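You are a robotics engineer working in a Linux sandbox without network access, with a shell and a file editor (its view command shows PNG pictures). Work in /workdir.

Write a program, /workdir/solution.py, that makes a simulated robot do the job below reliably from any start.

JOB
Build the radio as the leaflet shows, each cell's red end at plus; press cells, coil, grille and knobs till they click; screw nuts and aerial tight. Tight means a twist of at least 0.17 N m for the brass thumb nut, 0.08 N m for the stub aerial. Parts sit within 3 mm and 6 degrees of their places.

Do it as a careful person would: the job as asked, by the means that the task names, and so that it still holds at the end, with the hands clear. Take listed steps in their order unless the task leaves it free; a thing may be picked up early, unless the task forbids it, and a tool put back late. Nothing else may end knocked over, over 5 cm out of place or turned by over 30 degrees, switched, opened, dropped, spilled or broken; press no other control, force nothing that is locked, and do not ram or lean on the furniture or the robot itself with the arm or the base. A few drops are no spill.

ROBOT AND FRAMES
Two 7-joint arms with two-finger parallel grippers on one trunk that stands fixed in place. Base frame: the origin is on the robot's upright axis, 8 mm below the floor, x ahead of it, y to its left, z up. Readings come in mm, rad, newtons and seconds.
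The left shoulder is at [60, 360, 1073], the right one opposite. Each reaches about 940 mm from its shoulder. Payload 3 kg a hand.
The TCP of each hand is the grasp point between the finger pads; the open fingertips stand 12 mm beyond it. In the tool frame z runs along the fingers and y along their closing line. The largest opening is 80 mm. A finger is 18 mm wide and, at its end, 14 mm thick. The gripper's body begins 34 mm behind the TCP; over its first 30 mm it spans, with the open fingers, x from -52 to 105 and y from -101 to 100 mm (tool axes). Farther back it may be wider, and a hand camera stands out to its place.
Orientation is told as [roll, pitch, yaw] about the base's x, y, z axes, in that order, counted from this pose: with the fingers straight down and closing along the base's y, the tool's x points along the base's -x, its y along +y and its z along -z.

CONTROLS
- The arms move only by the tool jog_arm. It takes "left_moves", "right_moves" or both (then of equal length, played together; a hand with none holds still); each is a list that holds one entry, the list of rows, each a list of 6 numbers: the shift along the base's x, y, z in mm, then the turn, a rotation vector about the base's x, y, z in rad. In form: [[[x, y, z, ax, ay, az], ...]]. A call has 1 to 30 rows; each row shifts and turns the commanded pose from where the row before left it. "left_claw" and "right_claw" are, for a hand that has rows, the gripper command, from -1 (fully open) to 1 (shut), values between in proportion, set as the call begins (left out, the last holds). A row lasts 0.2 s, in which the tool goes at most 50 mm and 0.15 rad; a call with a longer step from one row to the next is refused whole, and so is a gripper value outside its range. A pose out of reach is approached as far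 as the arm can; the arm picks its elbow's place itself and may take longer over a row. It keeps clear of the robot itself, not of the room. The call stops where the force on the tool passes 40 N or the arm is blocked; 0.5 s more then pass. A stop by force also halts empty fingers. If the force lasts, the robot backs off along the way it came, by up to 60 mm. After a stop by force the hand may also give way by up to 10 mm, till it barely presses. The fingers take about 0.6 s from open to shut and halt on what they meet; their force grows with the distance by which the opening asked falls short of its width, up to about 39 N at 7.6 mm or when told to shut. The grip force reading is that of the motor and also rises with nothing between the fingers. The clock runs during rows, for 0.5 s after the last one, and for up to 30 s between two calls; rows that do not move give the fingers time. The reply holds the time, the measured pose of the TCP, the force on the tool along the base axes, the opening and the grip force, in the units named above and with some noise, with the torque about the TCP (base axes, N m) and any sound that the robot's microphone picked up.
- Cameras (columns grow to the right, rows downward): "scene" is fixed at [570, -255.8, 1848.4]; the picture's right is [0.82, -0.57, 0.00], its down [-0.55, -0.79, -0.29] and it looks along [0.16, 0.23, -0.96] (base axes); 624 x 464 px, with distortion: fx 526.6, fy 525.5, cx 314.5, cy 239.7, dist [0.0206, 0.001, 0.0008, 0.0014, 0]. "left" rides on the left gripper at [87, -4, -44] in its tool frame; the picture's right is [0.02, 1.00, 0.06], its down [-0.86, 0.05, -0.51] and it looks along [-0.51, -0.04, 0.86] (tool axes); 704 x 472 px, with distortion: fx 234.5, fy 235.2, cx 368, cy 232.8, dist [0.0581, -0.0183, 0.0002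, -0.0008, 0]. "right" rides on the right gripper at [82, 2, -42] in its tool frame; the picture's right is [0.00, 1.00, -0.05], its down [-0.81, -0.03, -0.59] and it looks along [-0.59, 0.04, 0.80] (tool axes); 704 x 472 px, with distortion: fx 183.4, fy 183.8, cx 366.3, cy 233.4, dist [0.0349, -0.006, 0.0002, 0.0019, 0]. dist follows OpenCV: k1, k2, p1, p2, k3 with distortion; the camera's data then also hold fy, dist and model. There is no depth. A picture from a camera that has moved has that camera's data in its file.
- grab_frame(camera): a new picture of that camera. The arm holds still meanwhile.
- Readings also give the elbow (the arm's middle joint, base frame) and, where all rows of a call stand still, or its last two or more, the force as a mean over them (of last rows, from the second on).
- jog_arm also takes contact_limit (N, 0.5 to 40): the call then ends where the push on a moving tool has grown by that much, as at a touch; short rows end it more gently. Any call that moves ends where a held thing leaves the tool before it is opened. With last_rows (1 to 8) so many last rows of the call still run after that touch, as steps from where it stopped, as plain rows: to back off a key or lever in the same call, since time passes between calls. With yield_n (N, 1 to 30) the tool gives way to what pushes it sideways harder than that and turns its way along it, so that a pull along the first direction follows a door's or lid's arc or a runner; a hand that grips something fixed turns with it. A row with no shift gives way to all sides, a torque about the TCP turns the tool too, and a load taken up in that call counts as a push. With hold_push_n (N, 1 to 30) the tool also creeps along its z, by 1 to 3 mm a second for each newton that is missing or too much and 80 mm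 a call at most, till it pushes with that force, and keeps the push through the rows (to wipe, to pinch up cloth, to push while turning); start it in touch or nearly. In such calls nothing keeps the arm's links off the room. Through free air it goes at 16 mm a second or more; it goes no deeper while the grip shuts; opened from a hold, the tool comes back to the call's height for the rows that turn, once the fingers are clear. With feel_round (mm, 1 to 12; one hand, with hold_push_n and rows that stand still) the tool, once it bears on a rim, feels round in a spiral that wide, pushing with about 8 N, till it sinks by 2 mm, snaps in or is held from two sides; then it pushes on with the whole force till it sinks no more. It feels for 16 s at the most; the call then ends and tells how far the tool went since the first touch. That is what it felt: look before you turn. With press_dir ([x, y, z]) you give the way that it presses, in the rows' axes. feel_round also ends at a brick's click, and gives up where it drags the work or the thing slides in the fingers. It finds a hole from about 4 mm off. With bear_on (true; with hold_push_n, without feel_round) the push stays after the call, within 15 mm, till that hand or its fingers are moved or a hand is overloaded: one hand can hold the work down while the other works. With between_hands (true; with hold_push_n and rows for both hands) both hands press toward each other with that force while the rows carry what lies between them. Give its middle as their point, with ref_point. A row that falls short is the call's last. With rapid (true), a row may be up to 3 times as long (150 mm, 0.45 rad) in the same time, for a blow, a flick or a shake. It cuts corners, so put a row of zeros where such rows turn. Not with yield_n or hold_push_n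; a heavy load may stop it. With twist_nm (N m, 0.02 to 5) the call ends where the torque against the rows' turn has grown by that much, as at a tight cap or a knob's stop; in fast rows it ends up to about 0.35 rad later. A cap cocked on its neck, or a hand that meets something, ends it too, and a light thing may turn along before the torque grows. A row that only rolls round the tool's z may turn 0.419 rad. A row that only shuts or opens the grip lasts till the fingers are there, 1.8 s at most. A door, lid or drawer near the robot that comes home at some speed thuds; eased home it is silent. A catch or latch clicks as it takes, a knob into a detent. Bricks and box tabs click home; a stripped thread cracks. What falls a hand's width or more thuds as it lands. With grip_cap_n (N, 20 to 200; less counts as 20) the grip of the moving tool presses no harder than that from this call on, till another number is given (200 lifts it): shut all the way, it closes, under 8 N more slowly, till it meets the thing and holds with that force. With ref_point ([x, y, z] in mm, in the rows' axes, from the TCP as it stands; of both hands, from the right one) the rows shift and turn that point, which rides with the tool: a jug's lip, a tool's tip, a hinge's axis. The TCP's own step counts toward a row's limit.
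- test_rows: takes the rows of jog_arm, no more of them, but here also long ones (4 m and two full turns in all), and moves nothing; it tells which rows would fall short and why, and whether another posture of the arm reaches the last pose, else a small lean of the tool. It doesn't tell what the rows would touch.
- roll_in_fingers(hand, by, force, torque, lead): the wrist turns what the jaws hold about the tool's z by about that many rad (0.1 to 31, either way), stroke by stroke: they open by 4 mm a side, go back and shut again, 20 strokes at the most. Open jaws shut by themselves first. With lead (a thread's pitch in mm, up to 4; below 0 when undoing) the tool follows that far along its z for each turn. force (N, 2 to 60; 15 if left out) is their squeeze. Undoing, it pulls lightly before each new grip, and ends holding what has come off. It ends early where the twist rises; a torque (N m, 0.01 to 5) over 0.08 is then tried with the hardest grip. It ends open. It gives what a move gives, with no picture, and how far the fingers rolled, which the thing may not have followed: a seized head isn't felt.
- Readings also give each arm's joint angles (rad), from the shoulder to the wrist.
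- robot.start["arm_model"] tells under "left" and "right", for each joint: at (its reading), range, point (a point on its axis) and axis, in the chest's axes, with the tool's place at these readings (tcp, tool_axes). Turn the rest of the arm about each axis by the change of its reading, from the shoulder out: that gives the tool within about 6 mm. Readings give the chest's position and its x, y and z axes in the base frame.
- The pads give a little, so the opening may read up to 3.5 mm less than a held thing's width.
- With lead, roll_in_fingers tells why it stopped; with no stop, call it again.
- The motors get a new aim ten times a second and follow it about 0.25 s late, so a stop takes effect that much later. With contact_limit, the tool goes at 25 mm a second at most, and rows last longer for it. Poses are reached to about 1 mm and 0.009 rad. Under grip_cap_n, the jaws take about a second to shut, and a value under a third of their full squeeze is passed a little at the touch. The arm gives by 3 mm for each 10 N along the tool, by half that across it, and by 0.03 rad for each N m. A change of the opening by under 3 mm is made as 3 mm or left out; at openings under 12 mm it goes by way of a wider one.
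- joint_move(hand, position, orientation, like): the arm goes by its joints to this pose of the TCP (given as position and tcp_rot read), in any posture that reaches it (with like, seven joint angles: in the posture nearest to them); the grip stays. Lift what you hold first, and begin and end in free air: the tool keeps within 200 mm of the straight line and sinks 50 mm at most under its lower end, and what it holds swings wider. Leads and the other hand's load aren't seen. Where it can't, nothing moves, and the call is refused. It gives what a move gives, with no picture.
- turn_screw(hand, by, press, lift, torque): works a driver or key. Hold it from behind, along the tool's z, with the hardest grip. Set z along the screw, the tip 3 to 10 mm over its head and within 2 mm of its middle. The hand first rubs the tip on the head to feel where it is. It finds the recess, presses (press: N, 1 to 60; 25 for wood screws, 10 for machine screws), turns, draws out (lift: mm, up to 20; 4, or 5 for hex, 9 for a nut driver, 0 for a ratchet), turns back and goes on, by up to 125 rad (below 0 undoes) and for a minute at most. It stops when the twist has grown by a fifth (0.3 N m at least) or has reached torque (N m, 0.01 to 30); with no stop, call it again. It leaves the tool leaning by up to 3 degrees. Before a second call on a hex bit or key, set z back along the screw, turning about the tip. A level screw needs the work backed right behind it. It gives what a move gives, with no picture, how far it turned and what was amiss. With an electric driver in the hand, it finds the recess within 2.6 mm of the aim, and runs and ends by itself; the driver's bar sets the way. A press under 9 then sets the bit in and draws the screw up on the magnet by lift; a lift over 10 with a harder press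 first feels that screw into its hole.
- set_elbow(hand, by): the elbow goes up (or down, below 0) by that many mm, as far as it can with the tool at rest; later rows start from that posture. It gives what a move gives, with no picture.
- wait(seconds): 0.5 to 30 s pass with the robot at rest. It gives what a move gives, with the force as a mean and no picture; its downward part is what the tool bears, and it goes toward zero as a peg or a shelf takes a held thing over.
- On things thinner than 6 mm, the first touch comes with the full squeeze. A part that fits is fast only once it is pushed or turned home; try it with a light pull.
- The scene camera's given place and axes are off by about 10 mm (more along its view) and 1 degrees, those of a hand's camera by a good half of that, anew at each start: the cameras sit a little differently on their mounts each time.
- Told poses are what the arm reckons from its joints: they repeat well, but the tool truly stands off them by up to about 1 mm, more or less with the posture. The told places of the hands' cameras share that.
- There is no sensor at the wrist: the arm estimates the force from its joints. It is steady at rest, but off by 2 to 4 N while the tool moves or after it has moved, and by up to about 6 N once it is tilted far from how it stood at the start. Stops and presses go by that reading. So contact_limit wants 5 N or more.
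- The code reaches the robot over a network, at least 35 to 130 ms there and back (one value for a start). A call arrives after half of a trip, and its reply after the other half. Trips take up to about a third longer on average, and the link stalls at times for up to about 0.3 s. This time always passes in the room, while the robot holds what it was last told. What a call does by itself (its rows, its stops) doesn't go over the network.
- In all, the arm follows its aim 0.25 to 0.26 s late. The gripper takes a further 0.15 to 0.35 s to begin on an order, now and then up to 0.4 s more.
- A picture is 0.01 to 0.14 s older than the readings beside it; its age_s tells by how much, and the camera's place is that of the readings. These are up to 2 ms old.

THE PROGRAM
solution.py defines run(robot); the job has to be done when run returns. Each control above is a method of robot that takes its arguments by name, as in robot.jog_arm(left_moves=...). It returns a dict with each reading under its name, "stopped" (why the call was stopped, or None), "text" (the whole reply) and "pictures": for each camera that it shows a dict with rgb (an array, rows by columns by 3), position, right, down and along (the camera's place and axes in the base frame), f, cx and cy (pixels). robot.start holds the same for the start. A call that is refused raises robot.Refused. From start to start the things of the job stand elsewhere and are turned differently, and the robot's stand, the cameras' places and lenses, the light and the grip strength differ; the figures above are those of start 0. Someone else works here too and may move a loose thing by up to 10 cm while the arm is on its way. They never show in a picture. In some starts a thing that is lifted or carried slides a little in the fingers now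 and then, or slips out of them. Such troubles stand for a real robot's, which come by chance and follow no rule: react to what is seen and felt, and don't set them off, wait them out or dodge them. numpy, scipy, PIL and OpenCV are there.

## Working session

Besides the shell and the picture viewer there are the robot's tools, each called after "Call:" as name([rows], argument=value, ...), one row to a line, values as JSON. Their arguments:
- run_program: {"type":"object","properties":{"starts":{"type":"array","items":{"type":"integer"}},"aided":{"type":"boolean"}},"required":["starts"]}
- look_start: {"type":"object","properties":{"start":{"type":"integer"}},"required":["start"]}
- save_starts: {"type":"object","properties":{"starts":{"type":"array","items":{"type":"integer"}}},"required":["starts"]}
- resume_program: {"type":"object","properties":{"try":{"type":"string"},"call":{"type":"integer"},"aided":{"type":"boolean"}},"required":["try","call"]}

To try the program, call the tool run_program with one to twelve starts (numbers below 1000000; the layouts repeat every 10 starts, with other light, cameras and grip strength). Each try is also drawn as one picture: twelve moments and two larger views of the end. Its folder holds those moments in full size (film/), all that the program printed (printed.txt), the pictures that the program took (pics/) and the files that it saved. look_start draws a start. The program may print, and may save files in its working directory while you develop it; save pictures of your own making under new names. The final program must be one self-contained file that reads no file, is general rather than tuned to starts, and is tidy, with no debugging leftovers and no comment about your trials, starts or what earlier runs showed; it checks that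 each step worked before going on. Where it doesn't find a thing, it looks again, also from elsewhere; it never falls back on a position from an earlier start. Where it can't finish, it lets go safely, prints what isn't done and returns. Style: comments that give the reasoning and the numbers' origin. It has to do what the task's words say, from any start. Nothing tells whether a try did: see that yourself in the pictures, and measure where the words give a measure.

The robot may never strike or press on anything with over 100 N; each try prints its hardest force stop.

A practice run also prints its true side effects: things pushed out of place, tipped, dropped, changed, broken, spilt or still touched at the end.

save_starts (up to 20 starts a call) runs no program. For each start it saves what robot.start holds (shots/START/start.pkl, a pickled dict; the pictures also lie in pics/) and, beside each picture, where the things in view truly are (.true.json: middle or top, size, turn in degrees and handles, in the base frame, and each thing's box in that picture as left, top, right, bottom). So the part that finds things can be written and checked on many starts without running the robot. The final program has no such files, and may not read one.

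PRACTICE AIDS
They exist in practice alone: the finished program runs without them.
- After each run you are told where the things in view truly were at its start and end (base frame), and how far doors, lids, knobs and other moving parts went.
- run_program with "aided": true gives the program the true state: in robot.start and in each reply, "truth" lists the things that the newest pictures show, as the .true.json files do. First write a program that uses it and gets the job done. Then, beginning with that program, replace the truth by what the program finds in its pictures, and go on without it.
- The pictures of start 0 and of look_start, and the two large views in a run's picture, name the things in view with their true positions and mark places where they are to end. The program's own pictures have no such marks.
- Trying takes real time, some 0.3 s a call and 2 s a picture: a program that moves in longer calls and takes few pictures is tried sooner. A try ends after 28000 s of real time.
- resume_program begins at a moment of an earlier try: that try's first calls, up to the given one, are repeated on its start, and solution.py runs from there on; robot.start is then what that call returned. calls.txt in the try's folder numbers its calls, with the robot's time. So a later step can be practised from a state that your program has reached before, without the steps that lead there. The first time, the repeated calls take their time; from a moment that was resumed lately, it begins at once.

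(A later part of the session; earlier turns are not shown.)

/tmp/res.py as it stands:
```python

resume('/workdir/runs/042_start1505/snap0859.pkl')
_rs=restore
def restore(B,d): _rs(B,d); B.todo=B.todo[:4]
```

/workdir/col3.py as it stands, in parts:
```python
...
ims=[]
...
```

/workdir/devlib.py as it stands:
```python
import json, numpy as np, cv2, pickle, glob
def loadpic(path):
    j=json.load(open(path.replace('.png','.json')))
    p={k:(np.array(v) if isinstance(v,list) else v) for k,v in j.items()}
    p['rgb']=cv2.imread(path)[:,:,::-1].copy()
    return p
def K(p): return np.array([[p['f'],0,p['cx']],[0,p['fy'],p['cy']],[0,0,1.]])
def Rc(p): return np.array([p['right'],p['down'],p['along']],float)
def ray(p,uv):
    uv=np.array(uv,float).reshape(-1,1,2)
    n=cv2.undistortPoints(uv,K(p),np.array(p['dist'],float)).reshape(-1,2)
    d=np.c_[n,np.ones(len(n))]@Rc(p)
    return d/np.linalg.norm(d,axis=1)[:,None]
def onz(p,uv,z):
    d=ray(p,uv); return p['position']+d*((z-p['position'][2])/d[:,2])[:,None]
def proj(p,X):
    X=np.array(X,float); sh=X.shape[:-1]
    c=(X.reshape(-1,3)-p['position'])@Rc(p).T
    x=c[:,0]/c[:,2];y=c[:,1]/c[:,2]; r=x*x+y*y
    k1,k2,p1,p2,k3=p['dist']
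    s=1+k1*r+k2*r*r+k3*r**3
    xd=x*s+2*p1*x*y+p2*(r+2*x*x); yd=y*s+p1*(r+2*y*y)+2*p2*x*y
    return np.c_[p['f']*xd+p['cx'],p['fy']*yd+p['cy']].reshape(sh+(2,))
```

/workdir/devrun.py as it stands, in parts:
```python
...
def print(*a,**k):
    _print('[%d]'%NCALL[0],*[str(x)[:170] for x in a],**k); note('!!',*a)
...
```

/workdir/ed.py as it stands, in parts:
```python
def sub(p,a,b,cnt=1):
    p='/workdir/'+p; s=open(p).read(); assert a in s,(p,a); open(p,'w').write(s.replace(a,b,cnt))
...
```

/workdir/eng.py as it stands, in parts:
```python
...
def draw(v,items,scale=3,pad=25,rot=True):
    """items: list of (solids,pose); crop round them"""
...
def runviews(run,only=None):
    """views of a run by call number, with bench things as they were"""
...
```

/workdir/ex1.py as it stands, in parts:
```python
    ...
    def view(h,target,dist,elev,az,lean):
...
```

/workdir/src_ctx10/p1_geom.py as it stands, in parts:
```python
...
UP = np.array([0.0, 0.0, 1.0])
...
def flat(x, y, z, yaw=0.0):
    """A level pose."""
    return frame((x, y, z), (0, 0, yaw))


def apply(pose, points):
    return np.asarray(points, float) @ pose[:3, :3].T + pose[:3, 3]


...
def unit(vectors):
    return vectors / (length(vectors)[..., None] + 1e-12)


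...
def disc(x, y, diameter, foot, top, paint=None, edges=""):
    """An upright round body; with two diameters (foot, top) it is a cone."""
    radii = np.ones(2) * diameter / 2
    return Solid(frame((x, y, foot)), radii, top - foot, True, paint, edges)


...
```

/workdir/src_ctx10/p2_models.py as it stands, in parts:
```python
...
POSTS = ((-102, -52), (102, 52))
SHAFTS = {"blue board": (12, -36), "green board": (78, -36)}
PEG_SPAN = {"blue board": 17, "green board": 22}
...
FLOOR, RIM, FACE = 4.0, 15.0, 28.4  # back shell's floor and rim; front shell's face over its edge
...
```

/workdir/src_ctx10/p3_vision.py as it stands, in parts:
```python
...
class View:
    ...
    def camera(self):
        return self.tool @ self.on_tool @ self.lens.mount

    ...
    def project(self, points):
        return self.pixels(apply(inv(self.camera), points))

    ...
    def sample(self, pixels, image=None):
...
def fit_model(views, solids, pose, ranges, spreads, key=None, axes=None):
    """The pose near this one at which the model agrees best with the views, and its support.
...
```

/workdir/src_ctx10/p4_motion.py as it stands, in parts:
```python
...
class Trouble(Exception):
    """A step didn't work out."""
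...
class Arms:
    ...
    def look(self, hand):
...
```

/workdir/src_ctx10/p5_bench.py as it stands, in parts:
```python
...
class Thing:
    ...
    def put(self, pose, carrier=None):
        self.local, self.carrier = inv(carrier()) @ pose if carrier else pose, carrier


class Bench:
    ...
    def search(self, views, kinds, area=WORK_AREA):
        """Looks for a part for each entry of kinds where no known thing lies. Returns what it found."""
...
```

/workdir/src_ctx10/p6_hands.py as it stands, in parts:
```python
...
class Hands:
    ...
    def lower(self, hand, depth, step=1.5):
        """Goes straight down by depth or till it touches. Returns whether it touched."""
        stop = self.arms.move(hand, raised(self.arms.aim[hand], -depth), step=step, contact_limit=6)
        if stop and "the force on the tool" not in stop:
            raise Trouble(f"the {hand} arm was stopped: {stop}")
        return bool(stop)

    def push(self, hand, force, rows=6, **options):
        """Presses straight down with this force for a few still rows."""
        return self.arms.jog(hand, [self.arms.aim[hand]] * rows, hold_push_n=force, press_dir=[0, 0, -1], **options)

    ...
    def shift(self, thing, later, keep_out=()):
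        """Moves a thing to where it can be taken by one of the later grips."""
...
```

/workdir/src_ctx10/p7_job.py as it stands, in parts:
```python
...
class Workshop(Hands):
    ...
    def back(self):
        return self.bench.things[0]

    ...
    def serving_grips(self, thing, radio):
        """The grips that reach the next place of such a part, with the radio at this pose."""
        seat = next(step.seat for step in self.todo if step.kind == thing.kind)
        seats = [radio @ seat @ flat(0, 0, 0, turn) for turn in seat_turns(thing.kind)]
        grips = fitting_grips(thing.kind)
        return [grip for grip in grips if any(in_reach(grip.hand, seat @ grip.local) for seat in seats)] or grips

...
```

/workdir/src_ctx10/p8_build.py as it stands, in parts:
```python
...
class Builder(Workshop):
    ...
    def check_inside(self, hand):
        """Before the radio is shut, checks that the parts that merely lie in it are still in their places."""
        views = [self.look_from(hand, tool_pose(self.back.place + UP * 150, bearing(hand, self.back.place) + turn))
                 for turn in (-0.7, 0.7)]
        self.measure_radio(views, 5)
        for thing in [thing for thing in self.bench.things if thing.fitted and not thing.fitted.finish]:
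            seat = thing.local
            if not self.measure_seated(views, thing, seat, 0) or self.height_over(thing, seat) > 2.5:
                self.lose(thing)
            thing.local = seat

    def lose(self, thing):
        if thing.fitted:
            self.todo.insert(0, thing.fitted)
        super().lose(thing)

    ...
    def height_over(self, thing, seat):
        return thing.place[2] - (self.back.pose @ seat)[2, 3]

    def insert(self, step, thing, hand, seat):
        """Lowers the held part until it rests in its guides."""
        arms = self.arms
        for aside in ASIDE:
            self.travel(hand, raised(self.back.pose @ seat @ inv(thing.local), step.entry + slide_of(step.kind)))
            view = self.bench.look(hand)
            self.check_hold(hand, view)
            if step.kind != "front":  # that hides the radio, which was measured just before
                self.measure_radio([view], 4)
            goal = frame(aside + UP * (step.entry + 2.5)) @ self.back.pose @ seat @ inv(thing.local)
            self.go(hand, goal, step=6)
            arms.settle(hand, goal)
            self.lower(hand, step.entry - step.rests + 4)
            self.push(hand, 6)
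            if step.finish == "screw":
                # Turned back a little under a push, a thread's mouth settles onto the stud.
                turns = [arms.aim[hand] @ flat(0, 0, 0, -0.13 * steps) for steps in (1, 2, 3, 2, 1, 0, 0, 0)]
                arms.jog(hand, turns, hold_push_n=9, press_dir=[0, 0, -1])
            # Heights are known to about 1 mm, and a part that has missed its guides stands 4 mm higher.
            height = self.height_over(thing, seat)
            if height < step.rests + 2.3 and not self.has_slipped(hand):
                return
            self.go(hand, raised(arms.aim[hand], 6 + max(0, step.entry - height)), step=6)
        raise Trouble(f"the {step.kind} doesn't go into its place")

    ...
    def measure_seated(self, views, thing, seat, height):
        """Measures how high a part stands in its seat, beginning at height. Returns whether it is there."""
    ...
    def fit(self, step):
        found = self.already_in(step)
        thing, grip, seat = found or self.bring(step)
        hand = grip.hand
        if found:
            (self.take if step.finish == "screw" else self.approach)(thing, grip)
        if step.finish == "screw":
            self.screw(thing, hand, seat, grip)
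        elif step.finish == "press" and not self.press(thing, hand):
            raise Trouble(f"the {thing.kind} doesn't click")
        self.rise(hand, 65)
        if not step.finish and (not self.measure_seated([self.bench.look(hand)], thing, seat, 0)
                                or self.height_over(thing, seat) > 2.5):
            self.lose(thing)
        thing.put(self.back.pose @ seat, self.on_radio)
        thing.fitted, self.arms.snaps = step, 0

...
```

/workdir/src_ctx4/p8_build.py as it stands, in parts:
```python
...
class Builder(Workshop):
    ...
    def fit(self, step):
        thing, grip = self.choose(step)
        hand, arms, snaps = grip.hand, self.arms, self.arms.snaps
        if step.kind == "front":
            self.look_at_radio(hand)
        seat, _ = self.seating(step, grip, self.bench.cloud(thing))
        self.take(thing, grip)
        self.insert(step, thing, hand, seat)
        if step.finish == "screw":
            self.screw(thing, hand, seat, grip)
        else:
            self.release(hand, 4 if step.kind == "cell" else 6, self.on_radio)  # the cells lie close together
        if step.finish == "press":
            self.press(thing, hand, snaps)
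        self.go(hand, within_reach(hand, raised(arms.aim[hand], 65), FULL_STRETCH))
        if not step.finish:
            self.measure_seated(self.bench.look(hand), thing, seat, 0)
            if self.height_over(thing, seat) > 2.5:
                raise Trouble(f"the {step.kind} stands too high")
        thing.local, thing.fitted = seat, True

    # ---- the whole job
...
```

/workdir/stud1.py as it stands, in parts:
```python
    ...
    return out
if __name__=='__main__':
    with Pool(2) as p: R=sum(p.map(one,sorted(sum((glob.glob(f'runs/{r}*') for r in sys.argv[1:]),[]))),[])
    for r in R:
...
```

```bash
cd /workdir && cat > slips.py <<'EOF'
import glob,re,sys,numpy as np
for d in sorted(sum([glob.glob('runs/%s*'%a) for a in sys.argv[1:]],[])):
    L=open(d+'/log.txt').read().split('\n')
    for i,l in enumerate(L):
        if 'left the tool' in l and not l.startswith('   #'):
            tk=[x for x in L[:i] if '] take ' in x]; to=[x for x in L[:i] if '] took ' in x]
            if not tk or any('DROP' in x for x in L[i-3:i+1]): continue
            tk,to=tk[-1],to[-1]; kind=re.search(r'take (.*?) (left|right)',tk)[1]; p0=eval(re.search(r'(left|right) (\[.*?\])',tk)[2])
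            fd=[x for x in L[i:i+200] if '] FIND '+kind in x and 'True' in x and float(x.split('True')[1].split()[0])>.45][:1]
            n=int(re.search(r'\[(\d+)',to)[1]); g=[x for x in L if x.startswith('%d '%n)][0]
            at=eval(re.search(r'(\[[^\]]*\]) rpy',l)[1]); f=eval(re.search(r'at (\[.*?\])',fd[0])[1]) if fd else None
            print(d[5:8],d[14:],kind,'op',to.split()[-1],'g',re.search(r' g ([\d.]+)',g)[1],'+%d'%(int(l.split()[0])-n),'gone xy %d z %d'%(np.hypot(at[0]-p0[0],at[1]-p0[1]),at[2]-p0[2]),'| lies %d from hand, %d from start, tilt %s'%(np.hypot(at[0]-f[0],at[1]-f[1]),np.hypot(p0[0]-f[0],p0[1]-f[1]),fd[0].split()[-1]) if f else '| ?','thud'*('thud' in l+L[i+1]+L[i+2]))
EOF
python3 slips.py 023 024 028 029 034 038 042 050 | cut -c1-150; cat > t.py <<'EOF'
from eng import *
V=runviews('050_start1703',[349,380,383,386,417,554]); ims=[]
for n,v in V.items():
    t=next(t for t in v.things if t.kind=='blue board'); S=[disc(0,0,6,36,50,None,'ts')]
    im=draw(v,[(S,t.pose)],240,12); im=cv2.copyMakeBorder(im,0,400,0,400,0)[:240,:200].copy(); cv2.putText(im,str(n),(5,20),0,.6,(255,255,255),2); ims.append(im)
cv2.imwrite('v/a.png',np.hstack(ims))
EOF
timeout 200 python3 t.py; grep "^36[34] \|^34[2-5] " runs/050_start1703/log.txt | cut -c1-220
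```

```text
023 3 cell op 16.6 g 27.4 +2 gone xy 2 z 25 | lies 1 from hand, 1 from start, tilt 0.01 
023 3 cell op 16.6 g 27.9 +2 gone xy 176 z 85 | lies 99 from hand, 100 from start, tilt 0.0 
023 5 cell op 16.4 g 37.5 +2 gone xy 76 z 37 | lies 60 from hand, 16 from start, tilt 0.0 
023 5 speaker op 54.9 g 37.2 +2 gone xy 87 z 57 | lies 47 from hand, 40 from start, tilt 0.94 
023 6 cell op 16.5 g 39.7 +2 gone xy 29 z 30 | lies 3 from hand, 25 from start, tilt 0.0 
023 6 nut op 24.1 g 40.3 +1 gone xy 0 z 81 | lies 38 from hand, 38 from start, tilt 0.01 
024 1100 speaker op 54.7 g 27.5 +2 gone xy 91 z 74 | lies 44 from hand, 70 from start, tilt 0.93 
024 1103 nut op 22.6 g 34.0 +1 gone xy 1 z 72 | lies 36 from hand, 35 from start, tilt 0.0 
028 1201 nut op 23.2 g 34.9 +2 gone xy 1 z 58 | lies 38 from hand, 37 from start, tilt 3.14 
028 1203 coil op 14.7 g 33.8 +1 gone xy 1 z 27 | lies 1 from hand, 0 from start, tilt 0.01 
028 1203 choke op 27.5 g 33.2 +2 gone xy 96 z 98 | lies 4 from hand, 92 from start, tilt 0.3 
028 1204 red knob op 21.8 g 36.3 +3 gone xy 87 z 31 | lies 1 from hand, 88 from start, tilt 0.01 
028 1204 nut op 24.2 g 36.3 +2 gone xy 74 z 81 | lies 33 from hand, 40 from start, tilt 0.02 
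028 1205 choke op 23.7 g 32.2 +2 gone xy 6 z 48 | lies 4 from hand, 8 from start, tilt 0.02 
028 1219 cell op 16.6 g 27.8 +2 gone xy 83 z 27 | lies 49 from hand, 64 from start, tilt 0.0 
029 1207 choke op 23.7 g 31.9 +2 gone xy 82 z 61 | lies 7 from hand, 74 from start, tilt 0.47 
029 1207 choke op 23.8 g 32.3 +2 gone xy 39 z 50 | ? 
029 1208 cell op 16.5 g 40.9 +2 gone xy 101 z 38 | lies 37 from hand, 64 from start, tilt 0.0 
029 1208 speaker op 54.8 g 40.8 +2 gone xy 6 z 51 | lies 10 from hand, 9 from start, tilt 0.0 
029 1208 blue board op 17.2 g 41.0 +2 gone xy 155 z 82 | lies 59 from hand, 100 from start, tilt 0.0 
038 1400 nut op 22.3 g 43.1 +2 gone xy 13 z 48 | ? thud
038 1402 red knob op 22.8 g 26.4 +1 gone xy 0 z 77 | lies 14 from hand, 15 from start, tilt 1.56 
038 1403 choke op 28.0 g 31.6 +2 gone xy 105 z 157 | lies 149 from hand, 48 from start, tilt 1.61 thud
042 1504 front op 23.8 g 37.9 +1 gone xy 20 z 67 | lies 18 from hand, 2 from start, tilt 0.0 
042 1509 choke op 23.8 g 33.2 +2 gone xy 99 z 61 | lies 8 from hand, 93 from start, tilt 1.03 
042 1509 speaker op 54.9 g 33.0 +1 gone xy 0 z 60 | lies 29 from hand, 29 from start, tilt 0.95 
042 1509 grille op 54.2 g 32.9 +2 gone xy 51 z 76 | lies 40 from hand, 10 from start, tilt 0.02 
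342 jog_ right 2r [0.47, 0.27, -11.94, -0.01, 0.0, 0.01]  -> 507.5 j[0.4, 0.9, 0.3] [689.5, 45.9, 839.4] rpy [0.005, 0.009, 1.573] F [1.2, -0.8, 0.2] op 23.8 g 38.2 
343 jog_ right 30r [0.0, 0.0, -44.52, 0.0, 0.0, 0.0] {'contact_limit': 6} -> 514.1 j[0.4, 1.0, 0.3] [689.7, 45.8, 795.3] rpy [0.004, 0.005, 1.569] F [-1.8, -1.8, 1.8] op 23.8 g 37.4 
344 jog_ right 1r [0.0, 0.0, -1.48, 0.0, 0.0, 0.0] {'contact_limit': 6} -> 514.9 j[0.4, 1.0, 0.3] [690.2, 45.6, 794.4] rpy [0.003, 0.007, 1.569] F [1.2, -2.3, 5.5] op 22.9 g 38.2 
345 jog_ right 6r [0.0, 0.0, 0.0, 0.0, 0.0, 0.0] {'hold_push_n': 6} -> 516.6 j[0.4, 1.0, 0.3] [690.1, 45.5, 794.0] rpy [0.005, 0.007, 1.569] F [0.3, -0.7, 4.0] op 23.8 g 37.8 
363 jog_ right 1r [0.0, 0.0, 20.78, 0.0, 0.0, 0.0]  -> 536.7 j[0.1, 0.6, 0.2] [625.8, -224.1, 772.0] rpy [-0.003, -0.002, 1.045] F [-0.4, -2.0, -1.8] op 23.5 g 37.9 
364 jog_ right 20r [-8.69, 372.55, 55.24, -0.0, -0.0, 0.52]  -> 539.5 j[0.3, 0.6, 0.3] [622.1, -47.5, 829.8] rpy [0.001, 0.002, 1.293] F [1.1, -3.0, 2.0] op 0.0 g 29.5 stopped in row 12 (right hand): the held thing left Traceback (most recent call last):
  File "/workdir/slips.py", line 12, in <module>
    print(d[5:8],d[14:],kind,'op',to.split()[-1],'g',re.search(r' g ([\d.]+)',g)[1],'+%d'%(int(l.split()[0])-n),'gone xy %d z %d'%(np.hypot(at[0]-p0[0],at[1]-p0[1]),at[2]-p0[2]),'| lies %d from hand, %d from start, tilt %s'%(np.hypot(at[0]-f[0],at[1]-f[1]),np.hypot(p0[0]-f[0],p0[1]-f[1]),fd[0].split()[-1]) if f else '| ?','thud'*('thud' in l+L[i+1]+L[i+2]))
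                                                     ~~~~~~~~~~~~~~~~~~~~~~~~~~~^^^
TypeError: 'NoneType' object is not subscriptable
```

View /workdir/v/a.png

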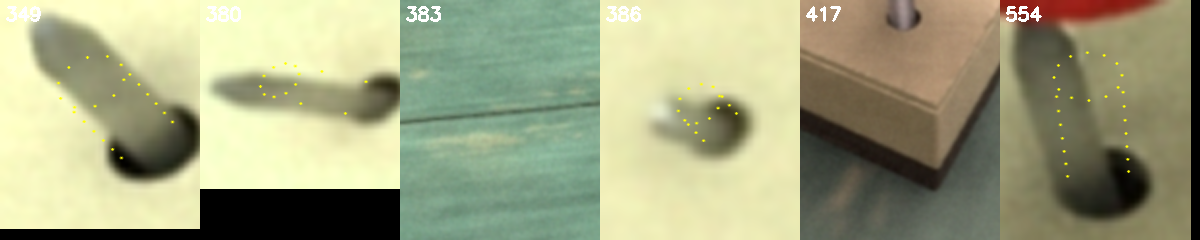

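```bash
cd /workdir; grep "^3\(3[7-9]\|4[0-8]\) " runs/050_start1703/log.txt | cut -c1-260 | sed 's/jog_ right//; s/j\[[^]]*\]//; s/, -\?0.0, -\?0.0, -\?0.0\]/]/' | grep -v "^34[2-5]"; cat > shaft1.py <<'EOF'
from eng import *; import sys,pickle
def front_views(rs):
    for d in sorted(sum((glob.glob(f'runs/{r}*') for r in rs),[])):
        for n in re.findall(r'# \[(\d+)\] seated front',open(d+'/log.txt').read()):
            yield d[5:8]+d[14:],runviews(d[5:],[int(n)])[int(n)]
if __name__=='__main__':
    ims=[]
    for name,v in list(front_views(['050']))[1:6]:
        col=[]
        for k in SHAFTS:
            t=next(t for t in v.things if t.kind==k); S=[disc(0,0,6,36,47,None,'s'),disc(0,0,(6,2),47,50,None,'ts')]
            im=draw(v,[(S,t.pose)],220,10); im=cv2.copyMakeBorder(im,0,400,0,400,0)[:220,:220].copy(); cv2.putText(im,name,(5,20),0,.6,(0,0,255),2); col.append(im)
        ims.append(np.vstack(col))
    cv2.imwrite('v/a.png',np.hstack(ims))
EOF
timeout 200 python3 shaft1.py; grep -n "^class Solid" -A75 src/p1_geom.py | grep -n "edges\|\"t\"\|'t'\|ts\b" | head
```

```text
337  1r [0.0, 0.0, 20.98]  -> 500.5  [830.2, -263.4, 799.6] rpy [0.003, 0.005, 1.716] F [0.2, -2.1, -2.4] op 23.8 g 37.6 
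338  18r [-140.97, 308.33, 56.75, 0.0, 0.0, -0.15]  -> 504.9  [689.2, 45.7, 857.3] rpy [0.0, 0.003, 1.562] F [-1.0, -3.7, -0.9] op 23.8 g 37.7 
339  1r [0.0, 0.0, -5.51]  -> 505.6  [689.2, 45.9, 851.5] rpy [-0.002, 0.003, 1.564] F [0.1, -0.1, -0.1] op 23.8 g 37.8 
340  1r [0.0, 0.0, 0.0]  -> 506.4  [689.2, 45.8, 851.4] rpy [0.0, 0.003, 1.564] F [0.1, -0.1, -0.3] op 23.8 g 37.9 
341 grab right   -> 
346  1r [0.0, 0.0, 0.0] {'right_claw': 0.26} -> 518.1  [690.0, 45.5, 793.0] rpy [0.005, 0.007, 1.569] F [-0.6, -2.1, 1.0] op 29.6 g 0.1 
347  4r [0.0, 0.0, 65.0]  -> 519.5  [689.7, 44.9, 857.1] rpy [0.007, 0.007, 1.569] F [0.3, -1.9, -0.7] op 29.6 g 0.1 
348  1r [0.0, 0.0, 0.0]  -> 520.2  [689.3, 45.2, 857.7] rpy [0.005, 0.007, 1.569] F [-0.1, -1.8, -0.5] op 29.6 g 0.1 
2:83-    """A box, or a round body about its z, with its foot on z = 0 of its own frame.
4:85-    size is the half width along x and y; a round body's size is its radius at foot and top.
5:86-    paint names the colour of side and top. edges tells which edges show well in pictures:
7:88-    n only the near half of the top (a hole, whose far wall blurs its rim).
10:91-    def __init__(self, pose, size, height, is_round, paint, edges):
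13:94-        self.is_round, self.edges = is_round, edges
19:100-        """Points round the foot (level 0) or top (level 1), with their outward directions."""
25:106-        points, outward = [], []
31:112-            points.append(normal * self.size[axis] + np.outer(along, np.eye(3)[1 - axis]))
33:114-        return np.vstack(points) + UP * level * self.height, np.vstack(outward)
```

View /workdir/v/a.png

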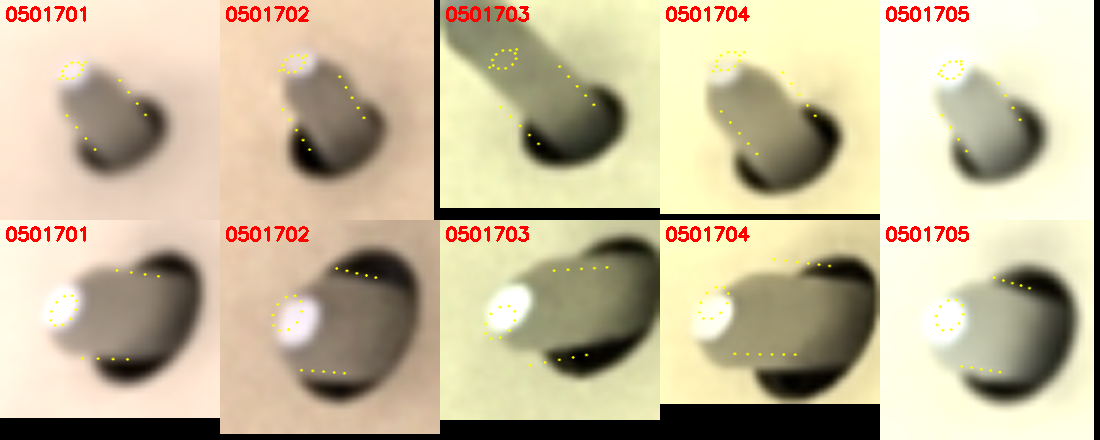

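```bash
cd /workdir && cat > solution.py <<'EOF'
def run(robot):
    def tell(r):
        print([t for t in r.get("truth", []) if "blue radio" in str(t)][:1])
    tell(robot.grab_frame(camera="left"))
    robot.jog_arm(right_moves=[[[0,0,15,0,0,0]]*3+[[0,-25,0,0,0,0]]*12])
    tell(robot.grab_frame(camera="right"))
EOF
```

```text
(no output)
```

Call:
resume_program(try="050_start1703", call=342, aided=true)

```text
start 1703: the program ran to its end; ended at 511 s after 3 calls; force stops 0; side effects: radio front is still touched; picture: runs/051_start1703/film.png
truly, at the start (base frame, mm): radio back shell middle [669.0, 46.0, 764.0], turned -90.0 degrees; red choke middle [729.0, -127.0, 749.0], turned 85.0 degrees; round radio speaker middle [776.0, 247.0, 750.0], turned -75.0 degrees; blue radio board middle [767.0, 341.0, 760.0], turned -93.0 degrees; green radio board middle [890.0, 303.0, 760.0], turned -67.0 degrees; radio front shell middle [846.0, -239.0, 757.0], turned -82.0 degrees; copper aerial coil middle [684.0, 348.0, 743.0], turned 101.0 degrees; purple laptop cell middle [556.0, 332.0, 744.0], turned -86.0 degrees; purple laptop cell middle [565.0, 135.0, 744.0], turned 80.0 degrees; brass thumb nut middle [810.0, -52.0, 743.0], turned -110.0 degrees; brass thumb nut middle [627.0, -225.0, 743.0], turned -41.0 degrees; black speaker grille middle [817.0, 184.0, 743.0], turned -64.0 degrees; red radio knob middle [634.0, -152.0, 744.0], turned -97.0 degrees; white radio knob middle [670.0, 250.0, 744.0], turned -95.0 degrees; stub aerial middle [632.0, -297.0, 770.0], turned -121.0 degrees; green screwdriver middle [907.0, -421.0, 747.0], turned 6.0 degrees
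truly, at the end (base frame, mm): radio back shell middle [669.0, 46.0, 764.0], turned -90.0 degrees; red choke middle [681.0, -44.0, 753.0], turned 90.0 degrees; round radio speaker middle [670.0, 108.0, 762.0], turned -75.0 degrees; blue radio board middle [633.0, 34.0, 768.0], turned -90.0 degrees; green radio board middle [633.0, -32.0, 768.0], turned -90.0 degrees; radio front shell middle [670.0, -254.0, 864.0], turned -90.0 degrees; copper aerial coil middle [720.0, 107.0, 755.0], turned 89.0 degrees; purple laptop cell middle [712.0, 25.0, 756.0], turned -90.0 degrees; purple laptop cell middle [677.0, 25.0, 756.0], turned -90.0 degrees; brass thumb nut middle [810.0, -52.0, 743.0], turned -110.0 degrees; black speaker grille middle [817.0, 184.0, 743.0], turned -64.0 degrees; red radio knob middle [634.0, -152.0, 744.0], turned -97.0 degrees; white radio knob middle [670.0, 250.0, 744.0], turned -95.0 degrees; porcelain lamp holder middle [697.0, 588.0, 750.0], turned -142.0 degrees; porcelain lamp holder middle [710.0, 687.0, 750.0], turned -83.0 degrees; green screwdriver middle [907.0, -421.0, 747.0], turned 6.0 degrees
[{'name': 'blue radio board', 'centre': [633.0, 34.0, 768.0], 'size': [56.0, 40.0, 50.0], 'yaw': -90.0, 'tilt': 0, 'foot_top_z': [743.0, 793.0]}]
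[{'name': 'blue radio board', 'centre': [633.0, 34.0, 768.0], 'size': [56.0, 40.0, 50.0], 'yaw': -90.0, 'tilt': 0, 'foot_top_z': [743.0, 793.0]}]
```

```bash
cd /workdir && cat > solution.py <<'EOF'
def run(robot):
    def tell():
        r=robot.grab_frame(camera="right")
        print([(t["name"][:5],t["centre"],t["yaw"],t["tilt"]) for t in r.get("truth", []) if "radio board" in t["name"] or "front" in t["name"]])
    tell()
    r=robot.jog_arm(right_moves=[[[0,0,-1.48,0,0,0]]],contact_limit=6); print(r["right_position"],r["right_opening"])
    tell()
    robot.jog_arm(right_moves=[[[0,0,0,0,0,0]]*6],hold_push_n=6,press_dir=[0,0,-1])
    tell()
EOF
```

```text
(no output)
```

Call:
resume_program(try="050_start1703", call=343, aided=true)

```text
start 1703: the program ran to its end; ended at 517 s after 5 calls; force stops 0; side effects: radio front is still touched; picture: runs/052_start1703/film.png
truly, at the start (base frame, mm): radio back shell middle [669.0, 46.0, 764.0], turned -90.0 degrees; red choke middle [729.0, -127.0, 749.0], turned 85.0 degrees; round radio speaker middle [776.0, 247.0, 750.0], turned -75.0 degrees; blue radio board middle [767.0, 341.0, 760.0], turned -93.0 degrees; green radio board middle [890.0, 303.0, 760.0], turned -67.0 degrees; radio front shell middle [846.0, -239.0, 757.0], turned -82.0 degrees; copper aerial coil middle [684.0, 348.0, 743.0], turned 101.0 degrees; purple laptop cell middle [556.0, 332.0, 744.0], turned -86.0 degrees; purple laptop cell middle [565.0, 135.0, 744.0], turned 80.0 degrees; brass thumb nut middle [810.0, -52.0, 743.0], turned -110.0 degrees; brass thumb nut middle [627.0, -225.0, 743.0], turned -41.0 degrees; black speaker grille middle [817.0, 184.0, 743.0], turned -64.0 degrees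; red radio knob middle [634.0, -152.0, 744.0], turned -97.0 degrees; white radio knob middle [670.0, 250.0, 744.0], turned -95.0 degrees; stub aerial middle [632.0, -297.0, 770.0], turned -121.0 degrees; green screwdriver middle [907.0, -421.0, 747.0], turned 6.0 degrees
truly, at the end (base frame, mm): radio back shell middle [669.0, 46.0, 764.0], turned -90.0 degrees; round radio speaker middle [670.0, 108.0, 762.0], turned -75.0 degrees; blue radio board middle [634.0, 34.0, 768.0], turned -90.0 degrees; green radio board middle [633.0, -32.0, 768.0], turned -90.0 degrees; radio front shell middle [670.0, 46.0, 773.0], turned -90.0 degrees; copper aerial coil middle [720.0, 107.0, 755.0], turned 89.0 degrees; brass thumb nut middle [810.0, -52.0, 743.0], turned -110.0 degrees; brass thumb nut middle [627.0, -225.0, 743.0], turned -41.0 degrees; black speaker grille middle [817.0, 184.0, 743.0], turned -64.0 degrees; white radio knob middle [670.0, 250.0, 744.0], turned -95.0 degrees; stub aerial middle [632.0, -297.0, 770.0], turned -121.0 degrees; porcelain lamp holder middle [697.0, 588.0, 750.0], turned -142.0 degrees; porcelain lamp holder middle [710.0, 687.0, 750.0], turned -83.0 degrees; black lamp collar middle [778.0, 656.0, 750.0], turned -138.0 degrees; brown switch dome middle [884.0, 572.0, 748.0], turned -137.0 degrees; leaflet middle [1051.0, 145.0, 868.0], turned -84.0 degrees
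[('blue ', [634.0, 34.0, 768.0], -90.0, 0), ('green', [633.0, -32.0, 768.0], -90.0, 0), ('radio', [670.0, 46.0, 773.0], -90.0, 0)]
[689.9, 46.1, 795.2] 23.8
[('blue ', [634.0, 34.0, 768.0], -90.0, 0), ('green', [633.0, -32.0, 768.0], -90.0, 0), ('radio', [670.0, 46.0, 773.0], -90.0, 0)]
[('blue ', [634.0, 34.0, 768.0], -90.0, 0), ('green', [633.0, -32.0, 768.0], -90.0, 0), ('radio', [670.0, 46.0, 773.0], -90.0, 0)]
```

```bash
cd /workdir; cat > t2.py <<'EOF'
import re,glob,numpy as np
n=0
for d in sorted(glob.glob('runs/0[2345]*')):
    try: L=open(d+'/log.txt').read().split('\n')
    except: continue
    for i,l in enumerate(L):
        if 'INSERTED front' in l:
            rows=[x for x in L[i-7:i] if 'contact_limit' in x or 'hold_push' in x]; n+=1
            op=[float(re.search(r' op ([\d.]+)',x)[1]) for x in rows]; F=[eval(re.search(r' F (\[.*?\])',x)[1])[2] for x in rows]
            h=eval(re.search(r'(\[[^\]]*\])$',L[i-1])[1])[2] if 'height' in L[i-1] else None
            if np.ptp(op)>.25 or n%8==0: print(d[5:],op,F,h,['S' if 'stopped' in x else '-' for x in rows])
print(n)
EOF
python3 t2.py; cat chk.py | head -30
```

```text
023_start4 [23.8, 23.8, 23.8] [-0.3, 0.5, 4.1] 0.6 ['-', 'S', '-']
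024_start1103 [23.7, 23.7, 23.7] [1.3, 5.3, 3.9] 0.5 ['-', '-', '-']
026_start1108 [23.6, 23.6, 23.6] [3.4, 4.3, 3.9] 0.5 ['-', '-', '-']
028_start1206 [23.8, 23.8, 23.8] [-0.5, 3.5, 3.7] 0.3 ['-', '-', '-']
029_start1208 [23.8, 23.8, 23.8] [2.3, 5.3, 4.3] 0.6 ['-', '-', '-']
037_start1308 [23.7, 23.7, 23.7] [-1.6, 0.9, 2.6] None ['-', '-', '-']
038_start1408 [23.8, 23.8, 23.8] [1.0, 3.7, 6.3] 1.1 ['-', '-', '-']
042_start1509 [23.8, 23.8, 23.8] [0.9, 4.2, 4.1] 0.7 ['-', '-', '-']
050_start1703 [23.8, 22.9, 23.8] [1.8, 5.5, 4.0] -0.5 ['-', '-', '-']
050_start1706 [23.8, 23.8, 23.8] [0.9, 1.5, 8.5] 0.1 ['-', 'S', '-']
75
from eng import *; from mont import mont; import sys
ims=[]
for d in sorted(glob.glob(f'runs/{sys.argv[1]}*')):
    run=d.split('/')[1]; L=open(d+'/log.txt').read()
    m=re.findall(r'# \[(\d+)\] take front',L)
    stops=[]; 
    for part in re.split(r'STEP ',L)[1:]:
        k=part.split(' cpu')[0]
        if k in('nut','aerial'):
            r=re.findall(r'rolled: ([\d.]+)(.*)',part)
            stops.append(k[0]+':'+'+'.join('%.0f%s'%(float(a),'T' if 'torque asked' in b else 'S'+b.split('about ')[1][:4] if 'about' in b else '?' if 'stopped' in b else '') for a,b in r))
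        elif k in ('coil','cell','grille','red knob','white knob'): stops.append(k[:2]+str(len(re.findall('heard:.*(snap|click)',part))))
    print(run,' '.join(stops),set(re.findall(r'heard: ([^|\n]*)',L)))
    if m:
        ns=[int(k[-8:-4]) for k in sorted(glob.glob(d+'/view*.pkl'))]; n=max(k for k in ns if k<=int(m[-1]))
        v=runviews(run,[n])[n]; b=v.things[0]
        g=np.stack(np.meshgrid(np.arange(-135,135,.7),np.arange(85,-85,-.7),[20]),-1)[:,:,0]
        im=np.clip(v.sample(v.project(apply(b.pose,g)))[...,::-1]*1.4,0,255).astype(np.uint8).copy()
        cv2.putText(im,run[9:],(3,16),0,.6,(0,255,255),2); ims.append(im)
mont(ims,3,1,rot=False)
```

```bash
cd /workdir && grep -n "    def sample" -A10 src/p*.py | cut -d- -f3-; grep -n "def is_tumbled" -A6 src/p5_bench.py | cut -d- -f2-; cat > shaft2.py <<'EOF'
from shaft1 import *
def excess(view,pose):
    # brightness along the axis against the face to both sides
    axis=apply(pose,np.outer(np.arange(42,60),UP)); side=6.5*unit(np.cross(axis[0]-view.camera[:3,3],UP))
    mid,l,r=(view.sample(view.project(axis+k*side)).sum(-1) for k in (0,-1,1))
    return mid/np.minimum(l,r)
R=[]
for name,v in front_views(['023','024','028','029','034','038','042','050']):
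    front=next(t for t in v.things if t.kind=='front')
    p,s=fit_model([v],front.solids,front.pose,(0,0,4),(.5,.5,4,.01),front)
    for k in SHAFTS:
        e=excess(v,p@flat(*SHAFTS[k],7.5-RIM-.6)); R.append((e[10:12].mean(),name,k,np.round(e*100).astype(int).tolist()))
R.sort()
for r in R[:7]+R[-2:]: print('%.2f'%r[0],*r[1:])
print(len(R),np.percentile([np.mean(r[3][2:5]) for r in R],[0,50,95,100]))
EOF
timeout 500 python3 shaft2.py
```

```text
src/p3_vision.py:134:    def sample(self, pixels, image=None):
        image = self.image if image is None else image
        count = pixels.size // 2
        # OpenCV takes at most 32767 points in a row, so they are laid out in a block.
        block = np.resize(pixels.astype(np.float32), (count // 1024 + 1, 1024, 2))
        values = cv2.remap(image, block, None, cv2.INTER_LINEAR, borderMode=cv2.BORDER_REPLICATE)
        return values.reshape((-1,) + image.shape[2:])[:count].reshape(pixels.shape[:-1] + image.shape[2:])


# ---------------------------------------------------------------- fitting models to edges

86:    def is_tumbled(self, thing):
        """Whether the thing lies otherwise than upright on the bench."""
        return tilt_of(thing.pose) > 0.08 or thing.place[2] - REST.get(thing.kind, 0) > self.level + 3

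    def strike_off(self, thing, shift=0):
        self.things.remove(thing)
        self.last_seen[thing.kind] = np.r_[(thing.place + shift)[:2], self.level]
0.57 0501703 blue board [66, 68, 69, 67, 64, 64, 63, 62, 62, 60, 58, 56, 53, 53, 53, 55, 60, 66]
0.95 0281202 green board [65, 63, 63, 62, 73, 102, 104, 104, 105, 99, 94, 95, 97, 99, 99, 100, 101, 100]
0.95 0421508 green board [69, 68, 66, 66, 66, 77, 100, 110, 107, 101, 96, 95, 96, 97, 98, 99, 100, 100]
0.96 0281203 blue board [68, 67, 65, 63, 64, 76, 93, 104, 101, 97, 95, 97, 98, 99, 100, 101, 100, 100]
0.96 0233 blue board [71, 71, 71, 69, 72, 80, 92, 98, 98, 97, 96, 96, 96, 97, 99, 99, 99, 99]
0.96 0381409 blue board [64, 63, 64, 64, 63, 65, 74, 84, 88, 91, 95, 98, 97, 96, 96, 97, 97, 96]
0.97 0341304 blue board [69, 69, 68, 66, 64, 66, 71, 81, 89, 93, 96, 97, 98, 98, 98, 99, 98, 98]
1.34 0234 green board [68, 69, 70, 69, 69, 74, 94, 123, 137, 139, 136, 131, 115, 103, 101, 100, 99, 99]
1.35 0241107 green board [63, 62, 61, 60, 61, 62, 83, 121, 138, 138, 136, 135, 121, 103, 99, 99, 99, 99]
124 [ 55.          66.66666667  85.23333333 120.        ]
```

```bash
cd /workdir && python3 - <<'EOF'
from ed import *
sub('src/p8_build.py','''            self.lower(hand, step.entry - step.rests + 4)
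            self.push(hand, 6)
''','''            # A part that merely lies in its place is pushed only where it meets something on the way.
            if self.lower(hand, step.entry - step.rests + (4 if step.finish else 2.5)) or step.finish:
                self.push(hand, 6)
''')
sub('src/p8_build.py','''        if not step.finish and (not self.measure_seated([self.bench.look(hand)], thing, seat, 0)
                                or self.height_over(thing, seat) > 2.5):
            self.lose(thing)
''','''        if not step.finish:
            view = self.bench.look(hand)
            self.check_seated([view], thing, seat)
            if step.kind == "front":
                self.check_shafts(view, thing)
''')
sub('src/p8_build.py','''            if not self.measure_seated(views, thing, seat, 0) or self.height_over(thing, seat) > 2.5:
                self.lose(thing)
            thing.local = seat
''','''            self.check_seated(views, thing, seat)
            thing.local = seat

    def check_seated(self, views, thing, seat):
        if not self.measure_seated(views, thing, seat, 0) or self.height_over(thing, seat) > 2.5:
            self.lose(thing)

    def check_shafts(self, view, front):
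        """Takes the front shell off again if a shaft stands out too far: its board has jumped off the pegs."""
        for kind, place in SHAFTS.items():
            # A shaft ends 13.5 mm over the face, and looks a third darker than that.
            beyond = apply(front.pose, np.array([(*place, FACE + 14.5), (*place, FACE + 15.5)]))
            aside = 6.5 * unit(np.cross(beyond[0] - view.camera[:3, 3], UP))
            left, middle, right = (view.sample(view.project(beyond + side * aside)).mean() for side in (-1, 0, 1))
            if middle < 0.8 * min(left, right):
                self.shift(front, self.serving_grips(front, self.back.pose))
                raise Trouble(f"the {kind} has come off its pegs")
''')
EOF
./res.sh 050_start1703 349; cat >> /tmp/res.py <<'EOF'
_rs=restore
def restore(B,d):
    _rs(B,d); f=B.cover; B.todo.insert(0,f.fitted); f.fitted=None; f.put(f.pose)
EOF
./build.sh devrun.py /tmp/res.py
```

```text
(no output)
```

Call:
resume_program(try="050_start1703", call=349)

```text
start 1703: the program ran to its end; ended at 1593 s after 454 calls; force stops 0; side effects: none; picture: runs/053_start1703/film.png
truly, at the start (base frame, mm): radio back shell middle [669.0, 46.0, 764.0], turned -90.0 degrees; red choke middle [729.0, -127.0, 749.0], turned 85.0 degrees; round radio speaker middle [776.0, 247.0, 750.0], turned -75.0 degrees; blue radio board middle [767.0, 341.0, 760.0], turned -93.0 degrees; green radio board middle [890.0, 303.0, 760.0], turned -67.0 degrees; radio front shell middle [846.0, -239.0, 757.0], turned -82.0 degrees; copper aerial coil middle [684.0, 348.0, 743.0], turned 101.0 degrees; purple laptop cell middle [556.0, 332.0, 744.0], turned -86.0 degrees; purple laptop cell middle [565.0, 135.0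, 744.0], turned 80.0 degrees; brass thumb nut middle [810.0, -52.0, 743.0], turned -110.0 degrees; brass thumb nut middle [627.0, -225.0, 743.0], turned -41.0 degrees; black speaker grille middle [817.0, 184.0, 743.0], turned -64.0 degrees; red radio knob middle [634.0, -152.0, 744.0], turned -97.0 degrees; white radio knob middle [670.0, 250.0, 744.0], turned -95.0 degrees; stub aerial middle [632.0, -297.0, 770.0], turned -121.0 degrees; green screwdriver middle [907.0, -421.0, 747.0], turned 6.0 degrees
truly, at the end (base frame, mm): radio back shell middle [665.0, 45.0, 764.0], turned -89.0 degrees; radio front shell middle [666.0, 45.0, 773.0], turned -89.0 degrees; brass thumb nut middle [718.0, -57.0, 788.0], turned 178.0 degrees; brass thumb nut middle [612.0, 146.0, 788.0], turned 104.0 degrees; black speaker grille middle [665.0, 107.0, 785.0], turned -51.0 degrees; red radio knob middle [629.0, 32.0, 790.0], turned -82.0 degrees; white radio knob middle [630.0, -34.0, 790.0], turned -109.0 degrees; stub aerial middle [715.0, 145.0, 817.0], turned -83.0 degrees; round silver motor middle [633.0, -593.0, 762.0], turned -147.0 degrees; teal block battery middle [681.0, -522.0, 759.0], turned -20.0 degrees; porcelain lamp holder middle [697.0, 588.0, 750.0], turned -142.0 degrees; white phone charger middle [746.0, -537.0, 749.0], turned -71.0 degrees; black lamp collar middle [778.0, 656.0, 750.0], turned -138.0 degrees; tall blue capacitor middle [814.0, -576.0, 756.0], turned -64.0 degrees; white pocket tray middle [810.0, -761.0, 746.0], turned -87.0 degrees; blue marker middle [855.0, -499.0, 745.0], turned -9.0 degrees
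[371] Trying again: the right arm was stopped: stopped in row 4 (right hand): the held thing left the tool; the commanded pose is now the measured one.
[418] Trying again: the right arm was stopped: stopped in row 1 (right hand): the held thing left the tool; the commanded pose is now the measured one.
[602] Trying again: the grille isn't where it was.
[803] The radio is built.
```

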